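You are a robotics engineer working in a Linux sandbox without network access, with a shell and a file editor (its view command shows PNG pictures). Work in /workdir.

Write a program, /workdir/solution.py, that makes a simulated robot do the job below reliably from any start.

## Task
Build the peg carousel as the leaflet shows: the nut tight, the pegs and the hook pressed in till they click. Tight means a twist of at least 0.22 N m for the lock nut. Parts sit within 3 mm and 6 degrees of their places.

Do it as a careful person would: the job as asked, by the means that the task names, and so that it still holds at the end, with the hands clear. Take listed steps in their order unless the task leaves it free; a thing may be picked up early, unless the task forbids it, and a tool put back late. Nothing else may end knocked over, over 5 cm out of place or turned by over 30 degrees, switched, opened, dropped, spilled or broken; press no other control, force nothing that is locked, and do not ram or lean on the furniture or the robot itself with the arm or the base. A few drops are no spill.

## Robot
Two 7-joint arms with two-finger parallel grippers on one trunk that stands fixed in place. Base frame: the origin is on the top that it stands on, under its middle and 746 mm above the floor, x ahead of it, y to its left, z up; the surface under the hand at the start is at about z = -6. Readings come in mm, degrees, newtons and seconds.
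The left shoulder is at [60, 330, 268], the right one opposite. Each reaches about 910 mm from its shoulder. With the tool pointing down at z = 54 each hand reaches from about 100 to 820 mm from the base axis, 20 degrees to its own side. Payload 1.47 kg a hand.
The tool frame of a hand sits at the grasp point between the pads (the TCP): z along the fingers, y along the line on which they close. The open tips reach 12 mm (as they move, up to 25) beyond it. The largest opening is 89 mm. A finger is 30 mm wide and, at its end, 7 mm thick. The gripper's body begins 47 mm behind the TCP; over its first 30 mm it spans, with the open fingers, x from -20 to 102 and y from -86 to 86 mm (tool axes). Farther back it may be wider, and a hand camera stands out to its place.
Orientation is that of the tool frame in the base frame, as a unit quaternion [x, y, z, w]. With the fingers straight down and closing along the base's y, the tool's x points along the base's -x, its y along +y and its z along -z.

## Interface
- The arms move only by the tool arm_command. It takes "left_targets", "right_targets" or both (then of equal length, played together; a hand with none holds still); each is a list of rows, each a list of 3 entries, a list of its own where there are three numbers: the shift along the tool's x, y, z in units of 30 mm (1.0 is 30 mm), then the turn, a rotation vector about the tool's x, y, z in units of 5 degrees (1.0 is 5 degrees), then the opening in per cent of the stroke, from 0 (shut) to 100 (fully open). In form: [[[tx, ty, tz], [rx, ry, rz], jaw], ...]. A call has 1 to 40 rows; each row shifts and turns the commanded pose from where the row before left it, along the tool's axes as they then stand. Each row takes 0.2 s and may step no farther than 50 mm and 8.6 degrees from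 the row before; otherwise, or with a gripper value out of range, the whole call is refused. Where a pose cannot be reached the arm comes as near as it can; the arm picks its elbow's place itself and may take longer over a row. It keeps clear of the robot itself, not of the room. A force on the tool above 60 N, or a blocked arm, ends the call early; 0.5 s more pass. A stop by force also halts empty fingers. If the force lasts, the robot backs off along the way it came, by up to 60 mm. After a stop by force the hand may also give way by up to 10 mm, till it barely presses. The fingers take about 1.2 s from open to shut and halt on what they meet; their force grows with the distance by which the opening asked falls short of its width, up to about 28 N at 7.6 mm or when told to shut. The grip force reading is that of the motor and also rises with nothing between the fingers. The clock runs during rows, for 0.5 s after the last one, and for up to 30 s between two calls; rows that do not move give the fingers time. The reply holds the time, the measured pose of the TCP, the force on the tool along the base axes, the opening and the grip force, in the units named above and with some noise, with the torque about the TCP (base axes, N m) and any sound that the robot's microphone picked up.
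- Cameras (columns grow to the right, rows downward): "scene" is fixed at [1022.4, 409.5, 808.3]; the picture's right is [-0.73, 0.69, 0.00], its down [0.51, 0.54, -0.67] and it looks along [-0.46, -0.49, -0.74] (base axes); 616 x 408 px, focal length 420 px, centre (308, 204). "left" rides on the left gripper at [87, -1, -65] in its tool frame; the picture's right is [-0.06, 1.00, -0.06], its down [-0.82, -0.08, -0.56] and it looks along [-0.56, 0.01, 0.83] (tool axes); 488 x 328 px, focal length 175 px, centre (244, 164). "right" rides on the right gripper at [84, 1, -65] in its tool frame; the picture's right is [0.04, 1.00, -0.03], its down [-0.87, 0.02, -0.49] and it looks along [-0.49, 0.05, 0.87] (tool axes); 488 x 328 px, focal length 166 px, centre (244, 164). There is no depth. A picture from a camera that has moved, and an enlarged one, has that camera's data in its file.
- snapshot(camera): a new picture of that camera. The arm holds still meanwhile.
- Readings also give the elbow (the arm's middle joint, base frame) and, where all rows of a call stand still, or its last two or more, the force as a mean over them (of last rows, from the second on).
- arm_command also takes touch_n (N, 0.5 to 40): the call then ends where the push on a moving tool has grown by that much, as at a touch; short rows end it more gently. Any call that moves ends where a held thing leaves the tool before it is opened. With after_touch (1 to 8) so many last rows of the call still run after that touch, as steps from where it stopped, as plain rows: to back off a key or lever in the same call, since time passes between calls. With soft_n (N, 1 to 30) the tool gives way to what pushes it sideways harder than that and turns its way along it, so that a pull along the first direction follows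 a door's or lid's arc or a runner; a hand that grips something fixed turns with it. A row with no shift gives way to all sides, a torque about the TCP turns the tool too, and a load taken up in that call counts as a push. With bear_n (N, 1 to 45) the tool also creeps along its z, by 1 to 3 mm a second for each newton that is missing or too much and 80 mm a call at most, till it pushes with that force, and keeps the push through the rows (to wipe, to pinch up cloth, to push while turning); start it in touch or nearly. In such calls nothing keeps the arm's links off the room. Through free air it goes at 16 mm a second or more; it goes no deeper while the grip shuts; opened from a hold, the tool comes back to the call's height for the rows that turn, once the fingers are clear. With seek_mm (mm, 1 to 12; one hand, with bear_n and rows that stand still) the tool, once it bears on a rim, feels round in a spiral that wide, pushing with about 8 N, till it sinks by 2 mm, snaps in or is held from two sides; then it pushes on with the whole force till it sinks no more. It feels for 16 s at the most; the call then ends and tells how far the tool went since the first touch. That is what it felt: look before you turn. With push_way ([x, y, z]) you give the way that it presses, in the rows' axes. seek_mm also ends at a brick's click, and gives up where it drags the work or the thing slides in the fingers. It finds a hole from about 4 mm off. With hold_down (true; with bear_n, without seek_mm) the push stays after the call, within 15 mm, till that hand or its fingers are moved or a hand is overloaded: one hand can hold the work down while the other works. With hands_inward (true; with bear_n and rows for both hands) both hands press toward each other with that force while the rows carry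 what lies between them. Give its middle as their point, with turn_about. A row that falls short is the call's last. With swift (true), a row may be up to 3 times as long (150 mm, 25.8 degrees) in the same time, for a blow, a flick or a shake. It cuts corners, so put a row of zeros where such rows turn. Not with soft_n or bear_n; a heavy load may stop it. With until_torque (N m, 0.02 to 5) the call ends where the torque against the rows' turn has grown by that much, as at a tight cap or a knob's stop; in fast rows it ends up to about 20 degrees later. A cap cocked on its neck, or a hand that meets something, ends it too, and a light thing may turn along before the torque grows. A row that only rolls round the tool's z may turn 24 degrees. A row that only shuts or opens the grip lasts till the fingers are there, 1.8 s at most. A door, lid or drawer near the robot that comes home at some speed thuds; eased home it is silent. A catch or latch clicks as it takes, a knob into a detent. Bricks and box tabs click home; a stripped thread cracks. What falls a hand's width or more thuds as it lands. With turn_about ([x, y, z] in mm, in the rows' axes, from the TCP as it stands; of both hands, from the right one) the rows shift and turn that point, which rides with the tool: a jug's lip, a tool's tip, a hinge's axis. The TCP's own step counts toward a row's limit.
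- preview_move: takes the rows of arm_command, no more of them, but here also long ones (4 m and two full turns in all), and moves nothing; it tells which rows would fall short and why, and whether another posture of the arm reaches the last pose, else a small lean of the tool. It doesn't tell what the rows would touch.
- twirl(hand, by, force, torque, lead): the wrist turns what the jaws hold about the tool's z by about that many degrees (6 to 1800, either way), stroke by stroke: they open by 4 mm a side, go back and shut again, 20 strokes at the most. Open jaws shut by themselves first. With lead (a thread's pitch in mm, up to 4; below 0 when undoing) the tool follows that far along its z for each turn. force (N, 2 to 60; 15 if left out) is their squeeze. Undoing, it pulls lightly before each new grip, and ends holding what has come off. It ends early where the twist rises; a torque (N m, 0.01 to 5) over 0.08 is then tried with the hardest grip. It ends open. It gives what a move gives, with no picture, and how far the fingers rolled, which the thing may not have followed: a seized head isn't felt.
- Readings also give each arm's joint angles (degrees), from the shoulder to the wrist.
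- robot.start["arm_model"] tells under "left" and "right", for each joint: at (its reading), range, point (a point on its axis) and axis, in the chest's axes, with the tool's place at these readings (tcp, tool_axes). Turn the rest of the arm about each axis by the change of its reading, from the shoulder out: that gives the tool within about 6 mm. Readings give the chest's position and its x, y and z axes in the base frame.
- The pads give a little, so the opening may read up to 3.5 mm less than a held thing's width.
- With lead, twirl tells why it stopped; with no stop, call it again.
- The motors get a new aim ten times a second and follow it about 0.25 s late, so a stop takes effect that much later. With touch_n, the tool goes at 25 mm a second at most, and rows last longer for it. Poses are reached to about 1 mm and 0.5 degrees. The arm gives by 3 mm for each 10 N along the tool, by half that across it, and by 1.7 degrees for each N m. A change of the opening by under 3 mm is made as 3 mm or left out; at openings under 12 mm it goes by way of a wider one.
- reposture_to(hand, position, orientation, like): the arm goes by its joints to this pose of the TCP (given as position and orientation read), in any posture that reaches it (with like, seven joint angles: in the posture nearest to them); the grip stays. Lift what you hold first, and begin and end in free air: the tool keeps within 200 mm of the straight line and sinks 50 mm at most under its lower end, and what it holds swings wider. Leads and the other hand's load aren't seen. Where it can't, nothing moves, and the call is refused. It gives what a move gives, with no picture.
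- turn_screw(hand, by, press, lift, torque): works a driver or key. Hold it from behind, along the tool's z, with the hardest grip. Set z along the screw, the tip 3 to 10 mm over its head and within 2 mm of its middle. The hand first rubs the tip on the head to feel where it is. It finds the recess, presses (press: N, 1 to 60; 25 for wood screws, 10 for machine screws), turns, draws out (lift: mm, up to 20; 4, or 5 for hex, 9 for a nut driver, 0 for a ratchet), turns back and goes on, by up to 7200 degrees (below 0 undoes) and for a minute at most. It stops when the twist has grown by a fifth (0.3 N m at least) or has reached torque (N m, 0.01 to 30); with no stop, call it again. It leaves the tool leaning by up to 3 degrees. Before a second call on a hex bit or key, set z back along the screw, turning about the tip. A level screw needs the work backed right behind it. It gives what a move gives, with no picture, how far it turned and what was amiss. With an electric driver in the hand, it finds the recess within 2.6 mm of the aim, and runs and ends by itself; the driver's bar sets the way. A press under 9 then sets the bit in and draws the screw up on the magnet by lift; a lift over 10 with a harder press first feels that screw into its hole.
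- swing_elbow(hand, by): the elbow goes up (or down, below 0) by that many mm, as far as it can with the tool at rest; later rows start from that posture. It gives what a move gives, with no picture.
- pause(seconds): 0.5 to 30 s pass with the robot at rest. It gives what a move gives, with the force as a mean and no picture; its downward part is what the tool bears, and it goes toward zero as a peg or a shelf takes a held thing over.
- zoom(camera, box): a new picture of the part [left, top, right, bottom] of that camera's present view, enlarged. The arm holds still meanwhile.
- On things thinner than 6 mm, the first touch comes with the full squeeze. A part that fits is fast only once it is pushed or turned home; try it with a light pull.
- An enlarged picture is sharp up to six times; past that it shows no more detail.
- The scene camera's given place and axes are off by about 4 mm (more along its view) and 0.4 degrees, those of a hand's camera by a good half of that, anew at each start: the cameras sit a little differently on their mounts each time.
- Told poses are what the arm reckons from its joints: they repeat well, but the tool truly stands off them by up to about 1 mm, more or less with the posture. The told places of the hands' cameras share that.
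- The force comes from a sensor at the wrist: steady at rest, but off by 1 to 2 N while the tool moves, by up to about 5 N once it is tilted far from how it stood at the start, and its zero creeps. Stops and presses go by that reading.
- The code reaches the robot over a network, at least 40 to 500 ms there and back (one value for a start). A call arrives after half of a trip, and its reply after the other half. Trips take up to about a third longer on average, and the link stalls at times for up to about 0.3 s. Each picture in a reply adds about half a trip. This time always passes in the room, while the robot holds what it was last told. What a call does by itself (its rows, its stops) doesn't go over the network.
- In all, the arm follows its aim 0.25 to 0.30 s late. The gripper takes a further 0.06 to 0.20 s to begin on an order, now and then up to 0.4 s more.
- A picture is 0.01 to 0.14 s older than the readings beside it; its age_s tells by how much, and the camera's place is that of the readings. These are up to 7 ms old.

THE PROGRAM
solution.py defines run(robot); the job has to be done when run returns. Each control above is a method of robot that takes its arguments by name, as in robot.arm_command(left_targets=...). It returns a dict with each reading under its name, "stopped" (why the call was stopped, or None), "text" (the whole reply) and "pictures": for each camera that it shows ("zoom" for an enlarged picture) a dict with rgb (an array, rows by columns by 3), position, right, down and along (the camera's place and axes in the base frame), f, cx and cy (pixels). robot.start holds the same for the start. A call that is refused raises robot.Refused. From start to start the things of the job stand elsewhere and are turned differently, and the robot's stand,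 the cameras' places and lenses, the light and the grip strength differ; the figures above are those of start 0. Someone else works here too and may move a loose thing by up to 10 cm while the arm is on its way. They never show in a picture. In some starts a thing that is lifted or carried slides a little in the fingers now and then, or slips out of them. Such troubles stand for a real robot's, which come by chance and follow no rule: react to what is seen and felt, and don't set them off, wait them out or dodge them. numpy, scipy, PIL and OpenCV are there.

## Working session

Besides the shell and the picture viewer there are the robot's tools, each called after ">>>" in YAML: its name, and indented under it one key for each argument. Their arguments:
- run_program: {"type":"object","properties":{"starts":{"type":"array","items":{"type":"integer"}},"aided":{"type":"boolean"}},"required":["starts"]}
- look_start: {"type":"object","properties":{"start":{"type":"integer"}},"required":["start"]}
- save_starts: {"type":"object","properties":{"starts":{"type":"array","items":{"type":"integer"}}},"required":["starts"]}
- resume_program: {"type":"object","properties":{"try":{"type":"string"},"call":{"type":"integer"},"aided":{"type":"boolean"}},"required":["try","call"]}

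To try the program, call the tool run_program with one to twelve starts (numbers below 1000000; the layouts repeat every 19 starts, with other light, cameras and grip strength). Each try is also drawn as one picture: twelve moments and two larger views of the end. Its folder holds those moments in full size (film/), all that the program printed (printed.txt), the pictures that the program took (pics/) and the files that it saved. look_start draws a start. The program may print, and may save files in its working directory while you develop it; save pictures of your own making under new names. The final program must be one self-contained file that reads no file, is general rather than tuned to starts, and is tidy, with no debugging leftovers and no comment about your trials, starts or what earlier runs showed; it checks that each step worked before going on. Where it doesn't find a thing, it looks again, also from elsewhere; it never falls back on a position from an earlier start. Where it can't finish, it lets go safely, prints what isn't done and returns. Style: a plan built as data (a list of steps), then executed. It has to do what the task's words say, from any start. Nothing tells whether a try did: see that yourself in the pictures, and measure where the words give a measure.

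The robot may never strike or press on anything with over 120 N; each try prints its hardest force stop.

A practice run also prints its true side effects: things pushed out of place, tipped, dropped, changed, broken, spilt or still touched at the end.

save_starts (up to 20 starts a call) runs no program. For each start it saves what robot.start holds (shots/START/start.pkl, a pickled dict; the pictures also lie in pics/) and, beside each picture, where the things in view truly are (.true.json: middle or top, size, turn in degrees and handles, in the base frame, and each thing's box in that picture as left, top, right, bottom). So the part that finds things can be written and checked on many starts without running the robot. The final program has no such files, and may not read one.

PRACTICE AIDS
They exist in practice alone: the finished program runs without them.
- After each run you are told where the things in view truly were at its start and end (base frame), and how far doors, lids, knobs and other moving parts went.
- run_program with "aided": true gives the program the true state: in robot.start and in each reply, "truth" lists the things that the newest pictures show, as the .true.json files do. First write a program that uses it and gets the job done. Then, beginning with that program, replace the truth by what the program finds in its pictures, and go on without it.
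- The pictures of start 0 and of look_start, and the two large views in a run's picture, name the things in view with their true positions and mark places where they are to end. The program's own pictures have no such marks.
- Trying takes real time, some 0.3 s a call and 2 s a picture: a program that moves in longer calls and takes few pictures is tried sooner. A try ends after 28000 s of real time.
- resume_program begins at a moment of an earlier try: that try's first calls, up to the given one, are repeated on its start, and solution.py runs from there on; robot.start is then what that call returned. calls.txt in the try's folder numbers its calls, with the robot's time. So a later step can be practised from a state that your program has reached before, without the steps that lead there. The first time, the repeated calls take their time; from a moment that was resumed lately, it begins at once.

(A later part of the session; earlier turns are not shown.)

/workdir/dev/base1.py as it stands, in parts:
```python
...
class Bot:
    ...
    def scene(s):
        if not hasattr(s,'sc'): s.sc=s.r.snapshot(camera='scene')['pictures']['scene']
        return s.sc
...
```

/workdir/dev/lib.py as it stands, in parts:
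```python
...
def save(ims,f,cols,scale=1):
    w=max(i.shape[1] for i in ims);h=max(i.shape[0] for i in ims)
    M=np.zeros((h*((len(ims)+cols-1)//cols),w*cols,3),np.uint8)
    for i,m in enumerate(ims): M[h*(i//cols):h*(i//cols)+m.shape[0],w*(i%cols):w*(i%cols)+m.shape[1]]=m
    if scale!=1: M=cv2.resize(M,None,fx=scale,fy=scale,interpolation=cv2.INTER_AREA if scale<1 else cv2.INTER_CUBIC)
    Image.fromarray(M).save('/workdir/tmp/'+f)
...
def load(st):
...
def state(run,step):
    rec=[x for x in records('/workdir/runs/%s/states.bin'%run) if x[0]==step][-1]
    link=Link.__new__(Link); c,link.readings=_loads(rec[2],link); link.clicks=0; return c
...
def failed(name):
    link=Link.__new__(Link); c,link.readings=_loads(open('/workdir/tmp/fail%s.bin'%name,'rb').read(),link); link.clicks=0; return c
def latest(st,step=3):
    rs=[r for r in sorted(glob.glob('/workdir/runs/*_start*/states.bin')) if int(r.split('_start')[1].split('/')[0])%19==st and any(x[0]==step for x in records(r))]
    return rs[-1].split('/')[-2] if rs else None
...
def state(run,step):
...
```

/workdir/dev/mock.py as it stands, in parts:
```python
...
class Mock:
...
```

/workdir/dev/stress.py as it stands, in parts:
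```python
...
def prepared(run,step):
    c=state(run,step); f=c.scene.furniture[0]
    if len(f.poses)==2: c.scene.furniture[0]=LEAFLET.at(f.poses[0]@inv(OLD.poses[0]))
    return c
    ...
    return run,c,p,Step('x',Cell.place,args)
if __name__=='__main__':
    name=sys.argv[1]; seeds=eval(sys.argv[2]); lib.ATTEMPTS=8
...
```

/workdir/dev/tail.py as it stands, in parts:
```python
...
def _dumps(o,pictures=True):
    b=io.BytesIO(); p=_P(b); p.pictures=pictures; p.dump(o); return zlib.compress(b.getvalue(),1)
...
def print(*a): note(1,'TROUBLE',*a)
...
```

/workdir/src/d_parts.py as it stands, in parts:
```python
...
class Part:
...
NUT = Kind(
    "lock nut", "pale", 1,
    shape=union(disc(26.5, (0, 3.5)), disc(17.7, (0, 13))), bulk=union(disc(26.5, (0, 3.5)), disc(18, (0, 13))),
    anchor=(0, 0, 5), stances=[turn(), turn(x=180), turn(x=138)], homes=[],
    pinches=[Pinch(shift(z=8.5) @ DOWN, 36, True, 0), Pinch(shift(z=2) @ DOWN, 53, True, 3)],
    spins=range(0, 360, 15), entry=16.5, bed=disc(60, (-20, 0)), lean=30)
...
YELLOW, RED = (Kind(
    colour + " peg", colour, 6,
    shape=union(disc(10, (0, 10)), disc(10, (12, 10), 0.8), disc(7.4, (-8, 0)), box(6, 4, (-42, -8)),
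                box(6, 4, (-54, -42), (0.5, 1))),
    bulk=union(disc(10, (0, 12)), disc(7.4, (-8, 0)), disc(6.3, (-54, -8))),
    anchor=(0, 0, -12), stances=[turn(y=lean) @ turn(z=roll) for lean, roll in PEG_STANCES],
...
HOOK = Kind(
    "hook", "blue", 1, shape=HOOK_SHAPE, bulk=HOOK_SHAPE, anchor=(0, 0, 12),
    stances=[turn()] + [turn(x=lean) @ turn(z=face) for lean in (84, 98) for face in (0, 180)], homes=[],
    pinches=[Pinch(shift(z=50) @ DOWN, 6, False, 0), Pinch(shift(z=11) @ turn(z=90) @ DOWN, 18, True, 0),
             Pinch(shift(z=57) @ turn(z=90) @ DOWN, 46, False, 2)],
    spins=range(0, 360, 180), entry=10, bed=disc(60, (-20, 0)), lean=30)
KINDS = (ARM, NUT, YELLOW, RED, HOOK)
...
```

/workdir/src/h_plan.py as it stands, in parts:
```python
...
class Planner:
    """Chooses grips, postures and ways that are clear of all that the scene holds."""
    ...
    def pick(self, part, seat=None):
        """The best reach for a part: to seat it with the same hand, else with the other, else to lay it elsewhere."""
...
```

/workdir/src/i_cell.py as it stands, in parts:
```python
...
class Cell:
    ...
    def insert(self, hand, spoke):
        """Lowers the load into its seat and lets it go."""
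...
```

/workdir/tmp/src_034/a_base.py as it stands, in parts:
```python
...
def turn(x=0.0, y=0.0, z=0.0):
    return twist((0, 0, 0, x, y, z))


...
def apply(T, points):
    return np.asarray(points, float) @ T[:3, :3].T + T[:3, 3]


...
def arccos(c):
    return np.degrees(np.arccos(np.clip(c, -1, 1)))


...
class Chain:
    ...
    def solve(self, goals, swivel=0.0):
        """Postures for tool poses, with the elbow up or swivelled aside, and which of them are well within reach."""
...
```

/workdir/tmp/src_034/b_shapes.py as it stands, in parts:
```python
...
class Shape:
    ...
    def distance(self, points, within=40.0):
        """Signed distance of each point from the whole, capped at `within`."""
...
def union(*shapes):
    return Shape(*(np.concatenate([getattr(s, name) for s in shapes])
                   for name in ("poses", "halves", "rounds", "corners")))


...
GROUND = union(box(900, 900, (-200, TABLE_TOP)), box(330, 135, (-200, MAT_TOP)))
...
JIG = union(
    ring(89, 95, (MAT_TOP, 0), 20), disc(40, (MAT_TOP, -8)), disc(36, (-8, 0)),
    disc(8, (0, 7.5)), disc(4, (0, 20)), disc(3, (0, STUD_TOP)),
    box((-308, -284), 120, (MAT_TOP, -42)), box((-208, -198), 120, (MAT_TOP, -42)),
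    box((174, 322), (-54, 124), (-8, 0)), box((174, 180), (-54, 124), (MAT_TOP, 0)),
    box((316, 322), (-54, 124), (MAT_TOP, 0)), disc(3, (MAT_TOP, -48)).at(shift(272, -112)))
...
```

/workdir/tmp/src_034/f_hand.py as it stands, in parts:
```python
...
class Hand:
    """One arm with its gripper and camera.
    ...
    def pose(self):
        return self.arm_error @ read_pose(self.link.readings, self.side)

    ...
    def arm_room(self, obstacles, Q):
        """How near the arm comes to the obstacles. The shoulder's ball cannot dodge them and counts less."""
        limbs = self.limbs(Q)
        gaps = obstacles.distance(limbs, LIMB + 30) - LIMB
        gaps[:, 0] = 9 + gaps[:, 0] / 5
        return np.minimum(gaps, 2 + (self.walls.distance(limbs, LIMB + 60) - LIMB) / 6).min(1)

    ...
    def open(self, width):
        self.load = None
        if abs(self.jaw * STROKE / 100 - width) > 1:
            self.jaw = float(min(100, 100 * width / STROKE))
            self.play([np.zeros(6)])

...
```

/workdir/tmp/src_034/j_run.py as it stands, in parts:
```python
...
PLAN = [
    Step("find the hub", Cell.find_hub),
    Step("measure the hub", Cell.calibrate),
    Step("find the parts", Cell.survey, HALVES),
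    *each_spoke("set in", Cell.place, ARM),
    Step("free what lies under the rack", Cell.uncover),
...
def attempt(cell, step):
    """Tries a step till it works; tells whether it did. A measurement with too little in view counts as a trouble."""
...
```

```bash
cd /workdir && cat src/d_parts.py src/g_scene.py
```

```text
# ---------------------------------------------------------------- the parts

EYES = (47.2, 93.0)
OPENINGS, RELEASE = (16, 8), 8   # how much wider than a part the fingers open
THREAD_START, NUT_HOME, HOOK_HOME, LEAD = 16.0, 8.0, 22.5, 1.25

# A pair of faces to pinch: the frame's y is the closing line. A round one has the part's z as its axis.
Pinch = namedtuple("Pinch", "frame width is_round cost")
Grips = namedtuple("Grips", "tools pinches costs groups seats passes")


@dataclass(eq=False)
class Kind:
    """What is known of a kind of part, in its own frame (z up when it is built in)."""

    name: str
    colour: str
    count: int
    shape: Shape
    bulk: Shape      # a simpler shape that holds it
    anchor: tuple    # a point well inside it
    stances: list    # the ways it may lie, apart from its heading
    homes: list      # its places in a rack
    pinches: list    # the first is the one to seat it by
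    spins: range     # the turns about its z that give the same assembly
    entry: float     # how far above its seat it first meets the carousel
    bed: Shape       # what it sits on there
    lean: float      # how far the tool may lean while it seats it

    def __post_init__(self):
        self.skin = self.shape.skin(5)
        self.middle = (self.skin.min(0) + self.skin.max(0)) / 2
        self.is_round = len(self.spins) > 6
        self.proof = 0.5 if self.colour == "yellow" else 0.6   # the share of its outline that must show
        self.top = self.shape[self.shape.bounds[1][:, 2] > 1]


@dataclass(eq=False)
class Part:
    kind: Kind
    T: np.ndarray
    pinch: Pinch = None
    racked: bool = False
    clicked: bool = False
    misses: int = 0

    @property
    def bulk(self):
        return self.kind.bulk.at(self.T)

    @property
    def skin(self):
        return apply(self.T, self.kind.skin)

    @property
    def middle(self):
        return apply(self.T, self.kind.middle)


ARM = Kind(
    "arm", "blue", 6,
    shape=union(box((-6, 37), 6, (0, 8)), box((57, 83), 6, (0, 8)), box(5, 5, (-15, 0)),
                *(ring(7.5, 12.4, (0, 8), 12).at(shift(x)) for x in EYES)),
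    bulk=union(box((-6, 93), 6, (0, 8)), box(5, 5, (-15, 0)), *(disc(12.6, (0, 8)).at(shift(x)) for x in EYES)),
    anchor=(66, 0, 4),
    stances=[turn(y=pitch) @ turn(x=roll) for roll in (0, 90, 180, 270) for pitch in (-14, 0, 14)],
    homes=[shift(-296.3, y, -41.7) for y in (-105, -63, -21, 21, 63, 105)],
    pinches=[Pinch(shift(16, 0, 4) @ DOWN, 12, False, 0),
             Pinch(shift(EYES[1], 0, 4) @ DOWN, 25, True, 0.5),
             Pinch(shift(EYES[0], 0, 4) @ DOWN, 25, True, 3),
             Pinch(shift(88, 0, 4) @ turn(x=90), 8, False, 0),
             Pinch(shift(z=-9) @ turn(z=90) @ DOWN, 10, False, 4)],
    spins=range(1), entry=15, lean=30,
    bed=union(JIG, *(box((18, 130), 7, (0, 8)).at(turn(z=yaw)) for yaw in (-60, 60))).at(shift(-SOCKET_RADIUS)))
NUT = Kind(
    "lock nut", "pale", 1,
    shape=union(disc(26.5, (0, 3.5)), disc(17.7, (0, 13))), bulk=union(disc(26.5, (0, 3.5)), disc(18, (0, 13))),
    anchor=(0, 0, 5), stances=[turn(), turn(x=180), turn(x=138)], homes=[],
    pinches=[Pinch(shift(z=8.5) @ DOWN, 36, True, 0), Pinch(shift(z=2) @ DOWN, 53, True, 3)],
    spins=range(0, 360, 15), entry=16.5, bed=disc(60, (-20, 0)), lean=30)
PEG_STANCES = ((76, 10), (76, 80), (94, 10), (94, 80), (45, 45), (0, 0))
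YELLOW, RED = (Kind(
    colour + " peg", colour, 6,
    shape=union(disc(10, (0, 10)), disc(10, (12, 10), 0.8), disc(7.4, (-8, 0)), box(6, 4, (-42, -8)),
                box(6, 4, (-54, -42), (0.5, 1))),
    bulk=union(disc(10, (0, 12)), disc(7.4, (-8, 0)), disc(6.3, (-54, -8))),
    anchor=(0, 0, -12), stances=[turn(y=lean) @ turn(z=roll) for lean, roll in PEG_STANCES],
    homes=[shift(x, y) for y in (-34, 104, 12, 58) for x in (200, 248, 296)],
    pinches=[Pinch(shift(z=5) @ DOWN, 20, True, 0), Pinch(shift(z=-30) @ DOWN, 8, True, 0),
             Pinch(shift(z=-21) @ turn(x=90), 66, False, 2)],
    spins=range(0, 360, 15), entry=54, bed=disc(14, (-20, 0)), lean=45) for colour in ("yellow", "red"))
HOOK_SHAPE = union(disc(9, (0, 22.5)), wire(3, [(0, 22), (0, 29)] + [(20.5 * np.cos(a), 57 + 20.5 * np.sin(a))
                                                                    for a in np.radians(np.linspace(212, -12, 11))]))
HOOK = Kind(
    "hook", "blue", 1, shape=HOOK_SHAPE, bulk=HOOK_SHAPE, anchor=(0, 0, 12),
    stances=[turn()] + [turn(x=lean) @ turn(z=face) for lean in (84, 98) for face in (0, 180)], homes=[],
    pinches=[Pinch(shift(z=50) @ DOWN, 6, False, 0), Pinch(shift(z=11) @ turn(z=90) @ DOWN, 18, True, 0),
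             Pinch(shift(z=57) @ turn(z=90) @ DOWN, 46, False, 2)],
    spins=range(0, 360, 180), entry=10, bed=disc(60, (-20, 0)), lean=30)
KINDS = (ARM, NUT, YELLOW, RED, HOOK)


def pad_places(kind, pinch):
    """Pitch, side and depth of the fingertips at which the pads lie on a pinch alone, and what they cover of it."""
    plane = lattice(range(-22, 23), [pinch.width / 2 - 0.5], range(-32, 33))
    faces = plane[kind.shape.distance(apply(pinch.frame, plane)) < 0]
    whole = apply(inv(pinch.frame), kind.shape.skin(2))
    for pitch in range(0, 360, 15):
        (face_x, _, face_z), (x, y, z) = (apply(turn(y=-pitch), points).T for points in (faces, whole))
        wide = np.abs(y) > pinch.width / 2 + 0.8
        for side, depth in product(range(-20, 21, 4), (-14, -8, -4, -1.5, 0, 1.3, 2.6, 4, 6, 8, 11, 14)):
            on = (np.abs(face_x - side) < 14.5) & (face_z < depth - 0.5) & (face_z > depth - 39)
            if on.sum() < 13 or (wide & (np.abs(x - side) < 18) & (z < depth + 1.5)).any() or z.min() < depth - 62:
                continue
            if not pinch.is_round or min(faces[on, 0].max(), -faces[on, 0].min()) >= 2:
                yield pitch, side, depth, on.sum(), abs(face_x[on].mean() - side) + 0.4 * (depth - face_z[on].mean())


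@lru_cache(None)
def grips(kind):
    """All tool poses that hold a part, in its frame; which of them can seat it, and which can pass it on."""
    out, first = [], kind.pinches[0]
    wanted = box(16, first.width / 2 + 15, (-70, 3)).at(first.frame)
    for index, pinch in enumerate(kind.pinches):
        places, outposts = list(pad_places(kind, pinch)), hand_outposts(pinch.width)
        plenty = min(170, max(place[3] for place in places))
        for (pitch, side, depth, area, off), flip in product(places, (0, 1)):
            tool = pinch.frame @ turn(y=pitch) @ shift(side, 0, depth - tip(pinch.width)) @ turn(z=180 * flip)
            seats = (index == 0 and abs(wrap(pitch)) <= kind.lean and area > 0.5 * plenty
                     and kind.bed.clearance(tool, np.r_[outposts, hand_outposts(pinch.width + RELEASE)])[0] > 1.2)
            passes = wanted.clearance(tool, outposts)[0] > 3
            if area > 0.3 * plenty:
                cost = pinch.cost + 4 * nearness(area, plenty) + 0.05 * off
                out.append((tool, index, cost, 1000 * index + pitch + flip, seats, passes))
    return Grips(*(np.array(column) for column in zip(*out)))


def levelled(T, pinch):
    """The pose into which level pads turn a part that lies askew."""
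    frame = T @ pinch.frame
    if abs(frame[2, 1]) > 0.65:
        return T
    pitch = 15 * round(heading((frame[2, 2], -frame[2, 0])) / 15)
    return pose(frame[:3, 3]) @ turn(z=heading(frame[:, 1]) - 90) @ turn(y=pitch) @ inv(pinch.frame)


def squared(held, pinch):
    """A part's pose in the tool's frame, set as the shut pads make it lie."""
    frame = held @ pinch.frame
    line = frame[:3, 1] * np.sign(frame[1, 1])
    if pinch.is_round:
        line = np.array([0, 1, 0]) - held[1, 2] * held[:3, 2]
    spin = Rotation.align_vectors([(0, 1, 0)], [line])[0].as_matrix()
    return pose(frame[:3, 3] * (1, 0, 1), spin @ frame[:3, :3]) @ inv(pinch.frame)


# ---------------------------------------------------------------- what is where

NUDGES = np.array([shift(x, y) @ turn(z=yaw) for x, y, yaw
                   in sorted(lattice(range(-20, 21, 2), range(-20, 21, 2), range(-27, 28, 3)), key=norm)])


class Scene:
    """The board and the things round it, the loose parts, and the parts built in by (kind, spoke)."""

    def __init__(self, board, furniture):
        self.board = self.hub = board
        self.jig, self.furniture = union(GROUND, JIG).at(board), furniture
        self.loose, self.built = [], {}

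    @property
    def solids(self):
        return union(self.jig, *self.furniture)

    @property
    def parts(self):
        return self.loose + list(self.built.values())

    @property
    def arms(self):
        return {spoke: part for (kind, spoke), part in self.built.items() if kind is ARM}

    @property
    def hub_corners(self):
        return apply(self.hub, lattice((-25, 25), (-25, 25), [0]))

    def things(self, *but):
        return union(self.solids, *(part.bulk for part in self.parts if part not in but))

    def seat(self, kind, spoke):
        """The pose in which a part is let go on the carousel."""
        if kind is ARM:
            return self.hub @ turn(z=60 * spoke) @ shift(SOCKET_RADIUS)
        if kind in (NUT, HOOK):
            return self.hub @ shift(z=THREAD_START if kind is NUT else HOOK_HOME)
        return self.arms[spoke].T @ shift(EYES[kind is RED], 0, 8)

    def askew(self, spoke):
        """How far an arm's outer eye lies beside its place."""
        return abs(apply(inv(self.seat(ARM, spoke)) @ self.arms[spoke].T, (EYES[1], 0, 0))[1])

    def refit(self, part, photos, **options):
        """A part's pose in these photos, or None if they show that it is not near where it was."""
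        kind, others = part.kind, self.things(part)
        photos = [photo.behind(others) for photo in photos]
        fits = [locate(Part(kind, part.T @ turn(z=spin)), photos, **options)
                for spin in (range(0, 180, 30) if kind in (YELLOW, RED) else [0])]
        T, met = max(fits, key=lambda fit: fit[1].mean())
        note(2, 'refit', kind.name, met.mean(), len(met), untwist(inv(part.T) @ T), keep=(kind, part.T, T, photos))
        if len(met) < 30:
            return part.T
        if kind.is_round:
            T = T @ turn(z=heading((inv(T) @ part.T)[:, 0]))
        return T if met.mean() > kind.proof - 0.1 else None

    def confirm(self, part, photos, **options):
        """Tells whether a loose part is near where it was, and follows it; if it is not, it is struck off."""
        if part.racked:
            options = {"slack": (2, 2, 0.05, 0.05, 0.05, 3), "pivot": pose(part.middle), "shape": part.kind.top}
        T = self.refit(part, photos, **options)
        if T is None or (part.racked and norm(apply(T, part.kind.middle) - part.middle) > 5):
            self.loose.remove(part)
            return False
        part.T = T
        return True

    def spot_carousel(self, photos):
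        """The hub's rough pose, by the colours at points on its top, off its top and on the arms."""
        def around(*spots):
            return np.concatenate([apply(turn(z=60 * k), spots) for k in range(6)])

        probes = [("white", around((27, 15.5, 0), (29.5, 11.5, 0), (29.5, -11.5, 0)), 1),
                  ("white", around((38, 22, 0), (27, 0, 0), (22, 2.5, 0), (22, -2.5, 0)), -1)]
        probes += [("blue", apply(inv(self.hub) @ arm.T, lattice((12, 25, 65, 78), (-3.5, 3.5), [8])), 0.7)
                   for arm in self.arms.values()]
        poses, others, score, most = self.hub @ NUDGES, self.things(*self.arms.values()), np.zeros(len(NUDGES)), 20
        for (colour, points, weight), photo in product(probes, photos):
            for point in points[photo.behind(others).sees(apply(self.hub, points))]:
                score += weight * sample(photo.score(colour), [photo.project(poses[:, :3] @ np.r_[point, 1])])[0]
                most += max(weight, 0)
        return poses[score.argmax() if score.max() > score[0] + 0.15 * most else 0]

    def follow_board(self):
        """The hub has little play in its cup: where it has gone farther, the board has slid, with all on it."""
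        drift = (self.hub - self.board)[:3, 3]
        if norm(drift) > 2.5:
            note(1, 'BOARD MOVED', drift)
            for part in self.loose:
                if GROUND[1:].at(self.board).distance(part.middle * (1, 1, 0) - (0, 0, 50)) < 0:
                    part.T = pose(drift) @ part.T
            self.board, self.jig = pose(drift) @ self.board, self.jig.at(pose(drift))

    def inspect(self, photos):
        """Follows the carousel, which may turn in its cup, and the arms, which have play in their sockets."""
        arms, before, self.hub = self.arms, self.hub, self.spot_carousel(photos)
        if len(arms) < ARM.count:
            things = union(self.jig, *(arm.bulk.at(self.hub @ inv(before)) for arm in arms.values()))
            T, met = fit_edges(socket_outline, [photo.layers("white") for photo in photos], self.hub,
                               [photo.behind(things) for photo in photos], (1, 1, 0.1, 0.01, 0.01, 4), (3, 2, 1, 0.7))
        else:
            star = union(*(ARM.top.at(inv(before) @ arm.T) for arm in arms.values()))
            T, met = locate(Part(ARM, self.hub), [photo.behind(self.things(*arms.values())) for photo in photos],
                            (0.7, 0.7, 0.05, 0.01, 0.01, 2), (5, 3, 2), self.hub, star)
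        note(2, 'hub', met.mean(), len(met), untwist(inv(self.hub) @ T))
        self.hub = T if met.mean() > 0.55 and len(met) > 30 else self.hub
        for part in self.built.values():
            part.T = self.hub @ inv(before) @ part.T
        for arm in arms.values():
            T = self.refit(arm, photos, slack=(0.7, 0.7, 0.05, 0.01, 0.01, 2), reaches=(5, 3, 2, 1), pivot=arm.T)
            arm.T = arm.T if T is None else T
        if len(arms) == ARM.count:
            tenons = apply(inv(self.hub), [arms[spoke].T[:3, 3] for spoke in range(6)])
            middle = tenons.mean(0) * (1, 1, 0)
            self.hub = self.hub @ pose(middle) @ turn(z=wrap(heading((tenons - middle).T), 60).mean())
        for (kind, spoke), part in self.built.items():
            if kind in (YELLOW, RED):
                part.T = self.seat(kind, spoke)
        self.follow_board()
```

```bash
cd /workdir && pkill -f stress.py; sleep 1; pkill -f stress.py; export OMP_NUM_THREADS=1 OPENBLAS_NUM_THREADS=1; cat dev/lib.py | head -80; cat tmp/dist.py; ls runs | awk -F_ '{print $1}' | uniq -c
```

```text
import glob,pickle,sys,time,os,traceback
for _f in sorted(glob.glob('/workdir/src/*.py')): exec(compile(open(_f).read(),_f,'exec'))
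from PIL import Image
VERBOSE=0
def note(level,*a):
    if level<=VERBOSE: print(*[np.round(x,2) if isinstance(x,(float,np.floating,np.ndarray)) else x for x in a])
np.set_printoptions(suppress=True,linewidth=170,precision=2)
DATA={int(f.split('start')[1].split('/')[0]):f for f in sorted(glob.glob('/workdir/runs/01[234]_*/data.pkl'))}
def save(ims,f,cols,scale=1):
    w=max(i.shape[1] for i in ims);h=max(i.shape[0] for i in ims)
    M=np.zeros((h*((len(ims)+cols-1)//cols),w*cols,3),np.uint8)
    for i,m in enumerate(ims): M[h*(i//cols):h*(i//cols)+m.shape[0],w*(i%cols):w*(i%cols)+m.shape[1]]=m
    if scale!=1: M=cv2.resize(M,None,fx=scale,fy=scale,interpolation=cv2.INTER_AREA if scale<1 else cv2.INTER_CUBIC)
    Image.fromarray(M).save('/workdir/tmp/'+f)
def draw(im,ph,shape,col=(0,255,0),k=1):
    for c in ph.project(shape.corners): cv2.polylines(im,[np.int32(cv2.convexHull(np.float32((c+.5)*k-.5))*8)],True,col,1,cv2.LINE_AA,3)
    return im
def stitch(tiles,fix=np.eye(4),base=np.zeros(3),**kw):
    p=tiles[0]; t=[q['rgb'] for q in tiles]
    rgb=np.vstack([np.hstack(t[:2]),np.hstack(t[2:])]) if len(t)==4 else t[0]
    return Photo(rgb,p['f'],(p['cx'],p['cy']),pose(base)@camera_pose(p)@fix,**kw)
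def load(st):
    d=pickle.load(open(DATA[st],'rb')); x,W=pickle.load(open('/workdir/tmp/cal.pkl','rb'))[st]
    B=pose(x[:3])@turn(z=x[3]); P={'left':[],'right':[],'cal':[]}
    for o in d['out']:
        if o[0] in('survey','cal'):
            h=int(o[1]=='right'); scr=union(JIG.at(B),union(PALM[:3],fingers(STROKE)).at(o[2]))
            P[o[1] if o[0]=='survey' else 'cal'].append(stitch(o[3],twist(x[4+6*h:10+6*h]),x[16+3*h:19+3*h],white=W[h],screens=scr))
        if o[0]=='scene': P['scene']=stitch(o[3])
    for h in('left','right'):
        def seen(pts):
            pts=apply(B,pts); return np.concatenate([sample(ph.rgb,[ph.project(pts)])[0][ph.sees(pts)] for ph in P[h]])
        m=np.median(seen([(x,y,MAT_TOP) for x in range(-300,301,10) for y in range(-120,121,20)]),0)
        for q in P[h]: q.white=np.float32(q.white[1]*m/m[1]*[1.045,1,0.95])
        w=np.percentile(tint(np.log(seen([(x,y,TABLE_TOP) for x in range(-380,381,10) for y in (-175,-155)])/q.white+.05),'yellow'),70)
        for q in P[h]: q.wood=w
    return B,P,d
def ortho(ph,T,x0,x1,y0,y1,s,grid=0,img=None):
    X,Y=np.meshgrid(np.arange(x0,x1,1/s),np.arange(y1,y0,-1/s))
    im=sample(ph.rgb if img is None else img,ph.project(apply(T,np.stack([X,Y,0*X],-1)))); ov=im.copy()
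    if grid:
        for v in range(int(np.ceil(x0/grid))*grid,int(x1),grid): u=int(round((v-x0)*s)); cv2.line(ov,(u,0),(u,len(X)),(0,255,0),1); cv2.putText(im,str(v),(u+1,12),0,.35,(255,0,255),1)
        for v in range(int(np.ceil(y0/grid))*grid,int(y1),grid): u=int(round((y1-v)*s)); cv2.line(ov,(0,u),(X.shape[1],u),(0,255,0),1); cv2.putText(im,str(v),(1,u-2),0,.35,(255,0,255),1)
    return cv2.addWeighted(im,.75,ov,.25,0)
def closeup(ph,kind,T,size=110,px=380,score=False):
    c=apply(T,kind.middle); k=px/size/ph.scale(c); u=ph.project(c); M=np.array([[k,0,px/2-k*u[0]],[0,k,px/2-k*u[1]]])
    im=cv2.warpAffine(np.uint8(np.dstack([ph.score(kind.colour)*255]*3)) if score else ph.rgb,M,(px,px),flags=cv2.INTER_CUBIC)
    pts,n=silhouette(kind.shape,1.7,T,ph)
    if len(pts):
        off,dep=find_edges(ph.layers(kind.colour),ph.project(pts),n,1.5*ph.scale(c))
        for p,o,e in zip(ph.project(pts)*k+M[:,2],off/ph.scale(c),dep): cv2.circle(im,np.int32(p*8),6,(0,255,0) if e>.25 and abs(o)<1.2 else (255,0,255),-1,cv2.LINE_AA,3)
    return im
_t=open('/workdir/dev/tail.py').read(); import io,zlib; _G=globals()
exec(_t[_t.index('class _P'):_t.index('def note')])
def note(level,*a,**k):
    if level<=VERBOSE: print(*[np.round(x,2) if isinstance(x,(float,np.floating,np.ndarray)) else x for x in a])
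def records(f):
    with open(f,'rb') as h:
        while True:
            try: yield pickle.load(h)
            except EOFError: return
def state(run,step):
    rec=[x for x in records('/workdir/runs/%s/states.bin'%run) if x[0]==step][-1]
    link=Link.__new__(Link); c,link.readings=_loads(rec[2],link); link.clicks=0; return c
def kept(run,n): return _loads(next(islice(records('/workdir/runs/%s/keeps.bin'%run),n,None))[1])
def put(c,h,T):
    Q,ok=h.chain.solve(T); assert ok[0]
    c.link.readings.update({h.side+'_position':T[:3,3],h.side+'_orientation':Rotation.from_matrix(T[:3,:3]).as_quat(),h.side+'_joint angles':np.degrees(Q[0])})
def failed(name):
    link=Link.__new__(Link); c,link.readings=_loads(open('/workdir/tmp/fail%s.bin'%name,'rb').read(),link); link.clicks=0; return c
def latest(st,step=3):
    rs=[r for r in sorted(glob.glob('/workdir/runs/*_start*/states.bin')) if int(r.split('_start')[1].split('/')[0])%19==st and any(x[0]==step for x in records(r))]
    return rs[-1].split('/')[-2] if rs else None
def refurnish(c,run): c.scene.furniture=[Shape(*x) for x in pickle.load(open('/workdir/tmp/fur%d.pkl'%(int(run.split('start')[1])%19),'rb'))]
_kept=kept
@lru_cache(None)
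def woods(run):
    W={}
    for k in (0,1):
        _,photos,sc=_kept(run,k)
import json,glob,pickle
for s in range(int(__import__("sys").argv[1]),int(__import__("sys").argv[2])):
    T={}
    for c in ('scene','left','right'):
        for t in json.load(open(f'shots/{s}/pics/000_{c}.true.json'))['things']:
            T[(t['name'],tuple(t['centre']))]=t
    d=pickle.load(open(f'shots/{s}/start.pkl','rb'))
    print('start',s,d['left_position'],d['right_position'])
    a=[t for t in T.values() if 'arm' in t['name']]
    print('  arms', ' '.join('(%d,%d,%d y%d t%d)'%(*t['centre'],t['yaw'],t['tilt']) for t in a))
    a=[t for t in T.values() if 'peg' in t['name']]
    print('  pegs',len(a),'z',[t['centre'][2] for t in a if t['tilt']<10][0], ' '.join('(%d,%d,%d y%d t%d)'%(*t['centre'],t['yaw'],t['tilt']) for t in a if t['tilt']>=10))
    o=[t for t in T.values() if 'peg' not in t['name'] and 'arm' not in t['name']]
    if o: print('  other',o)
      1 002
      1 003
      1 005
      1 006
      1 007
      1 008
      1 009
      1 010
      1 011
      2 012
     12 013
      1 014
      6 015
      1 016
     12 017
      1 018
     12 019
     12 020
      3 024
     12 025
      1 026
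     10 027
     10 028
     10 029
      5 030
     10 031
      6 032
     10 033
      6 034
```

```bash
cd /workdir && export OMP_NUM_THREADS=1 OPENBLAS_NUM_THREADS=1; cat > tmp/dist2.py <<'E'
import sys; sys.path.insert(0,'/workdir/dev')
import lib
from lib import *
S=1.5; im=np.full((int(480*S),int(950*S),3),255,np.uint8)
def px(p): return np.int32(np.c_[(p[:,0]+480)*S,(260-p[:,1])*S])
col={'arm':(0,0,255),'lock nut':(120,120,120),'yellow peg':(220,180,0),'red peg':(255,0,0),'hook':(0,170,0)}
out={}
for st in range(19):
    run=latest(st)
    c=state(run,3); sc=c.scene; B=inv(sc.board)
    if st==0:
        for cs in union(GROUND[1:],JIG).corners: cv2.polylines(im,[cv2.convexHull(px(cs))],True,(0,0,0),1)
    for f in sc.furniture:
        for cs in f.corners[:1]: 
            q=apply(B,cs); q=q[q[:,2]<-30]
            if len(q): cv2.polylines(im,[cv2.convexHull(px(q))],True,(200,200,200),1)
    out[st]=(run,[(p.kind.name,B@p.T,p.racked) for p in sc.loose])
    for p in sc.loose:
        if not p.racked:
            for u in px(apply(B,p.skin)): cv2.circle(im,u,1,col[p.kind.name],-1)
    print(st,run,len(sc.loose),sum(not p.racked for p in sc.loose),end=' | ')
pickle.dump(out,open('/workdir/tmp/dist2.pkl','wb'))
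Image.fromarray(im).save('/workdir/tmp/a.png')
E
python tmp/dist2.py
```

```text
0 034_start133 20 8 | 1 032_start134 20 11 | 2 034_start135 20 8 | 3 034_start136 20 10 | 4 031_start137 20 9 | 5 034_start138 19 8 | 6 032_start139 20 10 | 7 030_start102 19 7 | 8 032_start141 20 8 | 9 020_start47 20 10 | 10 030_start105 20 5 | 11 032_start106 20 11 | 12 030_start107 20 8 | 13 020_start51 20 9 | 14 027_start71 20 10 | 15 031_start129 20 10 | 16 034_start130 19 7 | 17 031_start131 20 10 | 18 034_start151 20 9 | 
```

View /workdir/tmp/a.png

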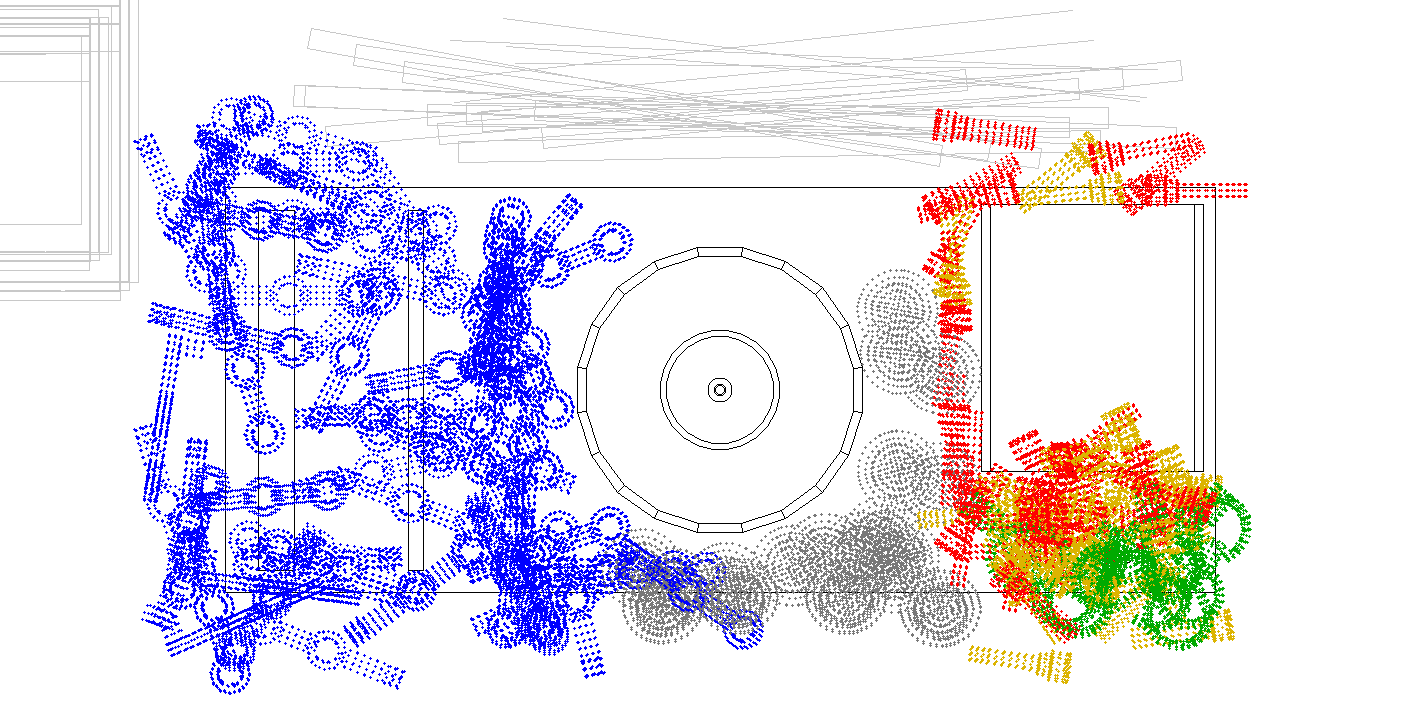

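```bash
cd /workdir && export OMP_NUM_THREADS=1 OPENBLAS_NUM_THREADS=1; cat > dev/cross.py <<'E'
"""new layouts mixed from the parts of the 19 known ones, with jitter; usage: cross.py 'range(a,b)'"""
import stress,lib
from stress import *
D=pickle.load(open('/workdir/tmp/dist2.pkl','rb')); K={k.name:k for k in KINDS}
POOL={k:[T for _,ps in D.values() for n,T,r in ps if n==k and not r] for k in K}
ALL=[r for r,ps in D.values() if len(ps)==20 and r[:3]>='029']
def build(seed):
    rng=np.random.default_rng(seed); run=ALL[rng.integers(len(ALL))]; c=prepared(run,3); sc=c.scene; B=sc.board
    c2=prepared(ALL[rng.integers(len(ALL))],3)
    src=[Part(p.kind,B@inv(c2.scene.board)@p.T,racked=p.racked) for p in c2.scene.loose]
    sc.loose=[p for p in src if p.racked]
    for p in sorted((p for p in src if not p.racked),key=lambda p:p.kind not in(NUT,HOOK)):
        while True:
            T=POOL[p.kind.name][rng.integers(len(POOL[p.kind.name]))]; m=apply(T,p.kind.middle)
            d0=sc.jig.distance(apply(B@T,p.kind.skin)).min()
            if not(p.kind is HOOK and T[2,2]>.9): T=pose(m+np.r_[rng.normal(0,7,2),0])@turn(z=rng.normal(0,14)+180*rng.integers(2))@pose(-m)@T
            q=Part(p.kind,B@T); d=sc.jig.distance(q.skin).min()
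            if min(d0,0)-.3<d<max(d0,0)+1 and JIG.distance(apply(T,p.kind.skin)).min()>-1 and union(*sc.furniture,*[o.bulk for o in sc.loose]).distance(q.skin).min()>1: break
        sc.loose.append(q)
    c.expected=20
    return run,c
if __name__=='__main__':
    if os.environ.get('NOTOP'):
        _s=Planner.stroke; Planner.stroke=lambda s,h,l,p,top: None if top else _s(s,h,l,p,top)
    for seed in eval(sys.argv[1]):
        run,c=build(seed); Mock(c); out=[]; t0=time.time()
        for step in PLAN[3:38]:
            b=lib._dumps((c,c.link.readings),False); cur=[]
            def pr(t):
                cur.append(t); out.append(t.replace('set in ','').replace('the ','').replace(' peg',''))
                if sum('get at' in o for o in cur)>3: raise StopIteration
            lib.print=pr
            try: ok=attempt(c,step)
            except StopIteration: ok=False
            if not ok:
                kind=step.arguments[0] if step.arguments else None
                out.append('FAIL@%d '%PLAN.index(step)+str([apply(inv(c.scene.board),q.middle).round().tolist() for q in c.scene.loose if q.kind is kind]))
                open('/workdir/tmp/failx%d.bin'%seed,'wb').write(b); break
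        print(seed,run[9:],'%.0fs'%(time.time()-t0),' | '.join(o for o in dict.fromkeys(out) if 'anew' not in o),flush=True)
E
NOTOP=1 nohup python dev/cross.py 'range(0,60)' > tmp/cr.out 2>&1 &
sleep 570; cat tmp/cr.out
```

```text
0 131 65s yellow 6: a hook lay in way of yellow
1 141 44s 
2 129 151s arm 6: arm had to be raked out first | yellow 6: yellow had to be raked out first | red 6: fingers cannot get at red | FAIL@29 [[279.0, 169.0, -63.0]]
3 129 55s 
4 107 74s free what lies under rack: yellow had to be raked out first
5 106 62s 
6 139 64s arm 6: arm had to be raked out first | yellow 6: a hook lay in way of yellow
```

```bash
cd /workdir && export OMP_NUM_THREADS=1 OPENBLAS_NUM_THREADS=1; cat > tmp/fx.py <<'E'
import sys; sys.path.insert(0,'/workdir/dev')
import lib
from lib import *
col={'arm':(0,0,255),'lock nut':(120,120,120),'yellow peg':(220,180,0),'red peg':(255,0,0),'hook':(0,170,0)}
ims=[]
for a in sys.argv[1:]:
    c=failed('x'+a); sc=c.scene; B=inv(sc.board)
    S=.8; im=np.full((int(560*S),int(900*S),3),255,np.uint8)
    def px(p): return np.int32(np.c_[(p[:,0]+450)*S,(360-p[:,1])*S])
    for cs in union(GROUND[1:],JIG).corners: cv2.polylines(im,[cv2.convexHull(px(cs))],True,(0,0,0),1)
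    for f in sc.furniture:
        for cs in f.corners: cv2.polylines(im,[cv2.convexHull(px(apply(B,cs)))],True,(160,160,160),1)
    for p in sc.parts:
        for u in px(apply(B,p.skin)): cv2.circle(im,u,1,col[p.kind.name],-1)
    cv2.putText(im,a,(5,25),0,.9,(0,0,0),2); ims.append(im)
    print(a,[apply(B,h.shoulder).round() for h in c.hands])
save(ims,'a.png',2)
E
python tmp/fx.py 2
```

```text
2 [array([367., 353., 200.]), array([-270.,  524.,  200.])]
```

View /workdir/tmp/a.png

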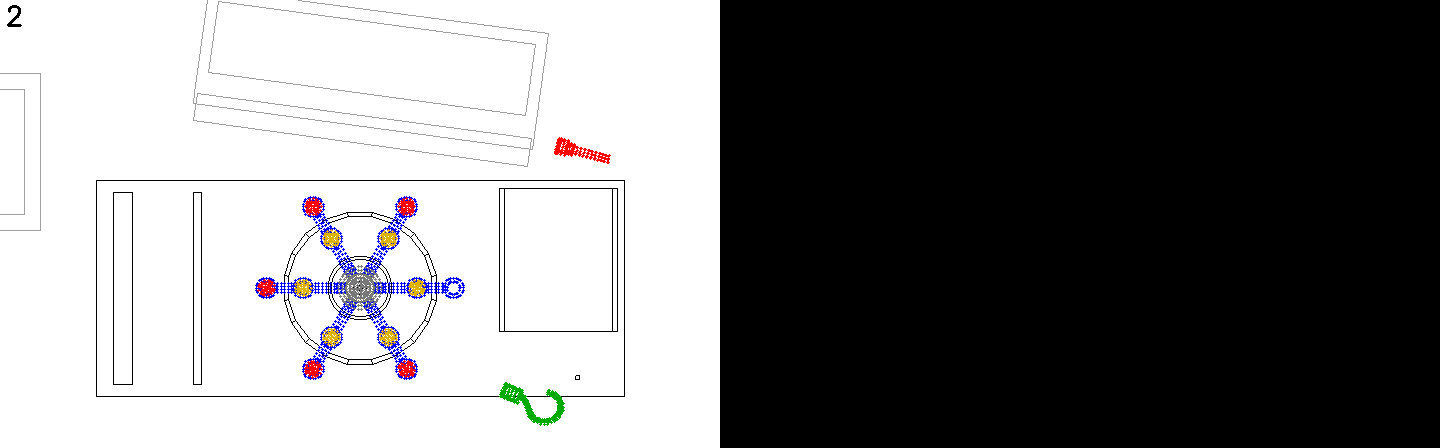

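```bash
cd /workdir && export OMP_NUM_THREADS=1 OPENBLAS_NUM_THREADS=1; sed -n 75,145p src/a_base.py; sed -n 110,171p src/b_shapes.py; cat > tmp/e.py <<'E'
import sys; sys.path.insert(0,'/workdir/dev')
import lib
from lib import *
c=failed('x2'); sc=c.scene; p=[q for q in sc.loose if q.kind is RED][0]; h=c.hands[0]
print(p.middle,h.shoulder,np.degrees(h.chain.limits) if hasattr(h.chain,'limits') else '')
_e=Hand.effort
def eff(self,tools,obs):
    r=_e(self,tools,obs); tools=np.reshape(tools,(-1,4,4)); Q,ok=self.chain.solve(tools,0)
    fb=norm(tools[:, :2] @ (0, 0, -100, 1) - self.shoulder[:2], axis=1)
    print(self.side,len(r),'finite',np.isfinite(r).sum(),'reached',ok.sum(),'room',(self.arm_room(obs,Q)[ok]>2).sum(),'fb',(fb[ok]>170).sum())
    if self.side=='left' and len(r)>10:
        for k in np.argsort(tools[:,2,2])[:12]: print(ok[k],np.degrees(Q[k]).round(),arccos(-tools[k,2,2]).round(),fb[k].round(),self.arm_room(obs,Q[k:k+1]))
    return r
Hand.effort=eff
print(c.planner.pick(p))
E
python tmp/e.py; cat tmp/cr.out
```

```text
    return np.array(list(product(*axes)), float)


DOWN = turn(y=180)


# ---------------------------------------------------------------- arm kinematics

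def read_pose(reply, side):
    return pose(reply[side + "_position"], Rotation.from_quat(reply[side + "_orientation"]).as_matrix())


class Chain:
    """Forward and inverse kinematics of one arm, for many postures at once (radians)."""

    WRIST = 247

    def __init__(self, start, side):
        model, chest = start["arm_model"][side], np.array(start["chest axes"])
        self.zero = np.radians(model["at"])
        self.low, self.high = np.radians(model["range"]).T
        self.points = np.array(model["point"]) @ chest + start["chest position"]
        self.axes = np.array(model["axis"]) @ chest
        self.axes /= norm(self.axes, axis=1)[:, None]
        self.cross = [np.cross(np.eye(3), axis) for axis in self.axes]
        self.tool = read_pose(start, side)

    def forward(self, Q):
        """Tool poses, and each joint's point and axis."""
        T = np.tile(np.eye(4), (len(Q), 1, 1))
        R, t = T[:, :3, :3], T[:, :3, 3]
        points, axes = np.zeros((2, len(Q), 7, 3))
        for j, K in enumerate(self.cross):
            points[:, j], axes[:, j] = R @ self.points[j] + t, R @ self.axes[j]
            a = (Q[:, j] - self.zero[j])[:, None, None]
            R = R @ (np.eye(3) + np.sin(a) * K + (1 - np.cos(a)) * (K @ K))
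            t = points[:, j] - R @ self.points[j]
        T[:, :3, :3], T[:, :3, 3] = R, t
        return T @ self.tool, points, axes

    def solve(self, goals, swivel=0.0):
        """Postures for tool poses, with the elbow up or swivelled aside, and which of them are well within reach."""
        goals = np.reshape(goals, (-1, 4, 4))
        if len(goals) == 0:
            return np.zeros((0, 7)), np.zeros(0, bool)
        wrist = goals[:, :3, 3] - self.WRIST * goals[:, :3, 2] - self.points[0]
        Q = np.tile(np.radians([0, 10, 0, 80, 0, 70, 0]), (len(goals), 1))
        Q[:, 0] = np.arctan2(wrist[:, 1], wrist[:, 0]) * self.axes[0, 2]
        rest = self.forward(Q)[0][:, :3, :3].transpose(0, 2, 1) @ goals[:, :3, :3]
        Q[:, 6] = np.arctan2(rest[:, 1, 0] - rest[:, 0, 1], rest[:, 0, 0] + rest[:, 1, 1])
        Q[:, 6] *= np.sign(self.axes[6] @ self.tool[:3, 2])
        return self.descend(Q, goals, swivel, 22)

    def follow(self, joints, goals):
        """The postures in which straight moves from one posture to these tool poses end."""
        return self.descend(np.tile(joints, (len(goals), 1)), np.asarray(goals), 0, 0)[0]

    def descend(self, Q, goals, swivel, easing):
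        """Steps postures toward tool poses; so many of the first steps also ease the elbow toward its swivel."""
        for i in range(30):
            T, points, axes = self.forward(Q)
            spin = Rotation.from_matrix(goals[:, :3, :3] @ T[:, :3, :3].transpose(0, 2, 1)).as_rotvec()
            error = np.c_[(goals[:, :3, 3] - T[:, :3, 3]) / 300, spin]
            J = np.concatenate([np.cross(axes, T[:, None, :3, 3] - points) / 300, axes], 2)
            ease = ((0, 0, swivel, 0, 0, 0, 0) - Q) * (0, 0, 0.3, 0, 0.05, 0, 0) * (i < easing)
            left = error - np.einsum("njk,nj->nk", J, ease)
            step = ease + (J @ np.linalg.solve(J.transpose(0, 2, 1) @ J + 2e-3 * np.eye(6), left[..., None]))[..., 0]
            Q += step / np.maximum(1, np.abs(step).max(1) / 0.3)[:, None]
            Q[:, 6] = wrap(Q[:, 6], 2 * np.pi)
            Q[:, :6] = np.clip(Q[:, :6], self.low[:6] + np.radians([8, 8, 8, 25, 8, 8]), self.high[:6] - np.radians(8))
        return Q, (norm(error, axis=1) < 0.003) & (np.abs(Q[:, 6]) < self.high[6] - np.radians(15))

NOTHING = box(0, 0, 0)[:0]

# The jig, in the board's frame: origin on the hub's top, x toward the peg rack, y toward the robot.
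MAT_TOP, TABLE_TOP, TABLE_EDGE, STUD_TOP = -60.0, -72.0, -192.0, 32.5
SOCKET_RADIUS, SOCKET_HALF = 24.0, 5.3
GROUND = union(box(900, 900, (-200, TABLE_TOP)), box(330, 135, (-200, MAT_TOP)))
BEYOND = union(box((585, 999), 999, 999), box((-999, -720), 999, 999))   # the room past the table's ends
JIG = union(
    ring(89, 95, (MAT_TOP, 0), 20), disc(40, (MAT_TOP, -8)), disc(36, (-8, 0)),
    disc(8, (0, 7.5)), disc(4, (0, 20)), disc(3, (0, STUD_TOP)),
    box((-308, -284), 120, (MAT_TOP, -42)), box((-208, -198), 120, (MAT_TOP, -42)),
    box((174, 322), (-54, 124), (-8, 0)), box((174, 180), (-54, 124), (MAT_TOP, 0)),
    box((316, 322), (-54, 124), (MAT_TOP, 0)), disc(3, (MAT_TOP, -48)).at(shift(272, -112)))

# The arm, as balls of radius LIMB: from a joint, so far along one joint's axis and so far outward along another's.
LIMB = 50
LIMBS = np.array([(1, 2, far, 1, out) for far, out in ((0, -82), (45, -82), (92, -80), (100, -35),
                                                       (130, 0), (190, 0), (260, -10))]
                 + [(3, 3, 0, 3, out) for out in (-15, 72)]
                 + [(5, 4, far, 3, out) for far, out in ((-265, 72), (-265, 0), (-200, 0), (-140, 0))]
                 + [(5, 4, far, 5, out) for far, out in ((-70, 35), (0, 35), (0, -10))] + [(6, 6, -115, 6, 0)])

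# The gripper, in the tool's frame.
STROKE = 88.8
PALM = union(box((-21, 28), 51, (-100, -47)), box(37, 51, (-155, -100)), box((-56, -32), 17, (-120, -82)),
             box((74, 112), 18, (-100, -64)), box((28, 84), 18, (-124, -90)), box(40, (-40, 52), (-190, -155)),
             disc(50, (-300, -190)))
PALM_POINTS = np.r_[PALM[:5].skin(18), PALM[5:].skin(40)]


def tip(width):
    """How far the fingertips reach beyond the TCP at this opening."""
    return np.sqrt(54.7 ** 2 - (35 - (88.9 - width) / 2) ** 2) - 30


def on_tiptoe(tilt, width):
    """The tool's pose when it leans about its closing line, with the lowest edge of the fingertips at the origin."""
    return DOWN @ turn(y=tilt) @ shift(16 * np.sign(tilt), 0, -tip(width))


def fingers(width):
    finger = union(box(16, (0, 6.5), (-40, 0)), box(9, (6.5, 13.5), (-40, -9)), box(14, (0, 18), (-60, -39)),
                   box(8, (18, 30), (-62, -46)), box(8, (30, 52 - 0.12 * width), (-72, -57)))
    return both_sides(finger.at(shift(0, width / 2, tip(width))))


@lru_cache(None)
def hand_points(width):
    """Points on the fingers and on the rest of the gripper."""
    ends = both_sides(box(16, (0, 6.5), (-4, 0)).at(shift(0, width / 2, tip(width))))
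    return np.r_[fingers(width).skin(9), ends.skin(4)], PALM_POINTS


@lru_cache(None)
def hand_outposts(width):
    """A few of the gripper's points, for a quick first test."""
    finger = [(x, y, 0) for x in (-16, -5, 5, 16) for y in (0, 6.5)] + [(0, 45, -60)]
    finger += [(side * x, y, z) for side in (-1, 1) for x, y, z in ((9, 13.5, -9), (16, 3, -40), (14, 18, -42),
                                                                    (14, 9, -54), (14, 9, -60))]
    finger = np.array(finger) + (0, width / 2, tip(width))
    return np.r_[finger, finger * (1, -1, 1), [(-21, 0, -47), (28, 0, -47), (-56, 0, -82), (112, 0, -64)]]
[260.23 291.98   4.65] [ 59.83 329.91 267.9 ] 
left 488 finite 108 reached 113 room 108 fb 113
False [ 10. -29.  -0. 173.  -0.  27.  11.] 0.0 208.0 [12.]
False [  11.  -29.   -0.  173.   -0.   27. -169.] 0.0 208.0 [12.]
False [  9. -31.  -0. 173.  -0.  27. 100.] 0.0 203.0 [11.91]
False [  9. -30.  -0. 173.  -0.  27. -80.] 0.0 203.0 [11.96]
False [  11.  -28.   -0.  173.   -0.   26. -169.] 0.0 208.0 [12.]
False [ 10. -28.  -0. 173.  -0.  25.  11.] 0.0 208.0 [12.]
False [  7. -31.  -0. 173.  -0.  28.  97.] 0.0 202.0 [12.]
False [  7. -31.  -0. 173.  -0.  27. -83.] 0.0 202.0 [12.]
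False [ 10. -28.  -0. 173.  -0.  26.  11.] 0.0 208.0 [12.]
False [  11.  -28.   -0.  173.   -0.   26. -169.] 0.0 208.0 [12.]
False [  6. -32.  -0. 173.  -0.  28.  96.] 0.0 201.0 [12.]
False [  6. -31.  -0. 173.  -0.  28. -84.] 0.0 201.0 [12.]
right 488 finite 204 reached 352 room 173 fb 352
None
0 131 65s yellow 6: a hook lay in way of yellow
1 141 44s 
2 129 151s arm 6: arm had to be raked out first | yellow 6: yellow had to be raked out first | red 6: fingers cannot get at red | FAIL@29 [[279.0, 169.0, -63.0]]
3 129 55s 
4 107 74s free what lies under rack: yellow had to be raked out first
5 106 62s 
6 139 64s arm 6: arm had to be raked out first | yellow 6: a hook lay in way of yellow
```

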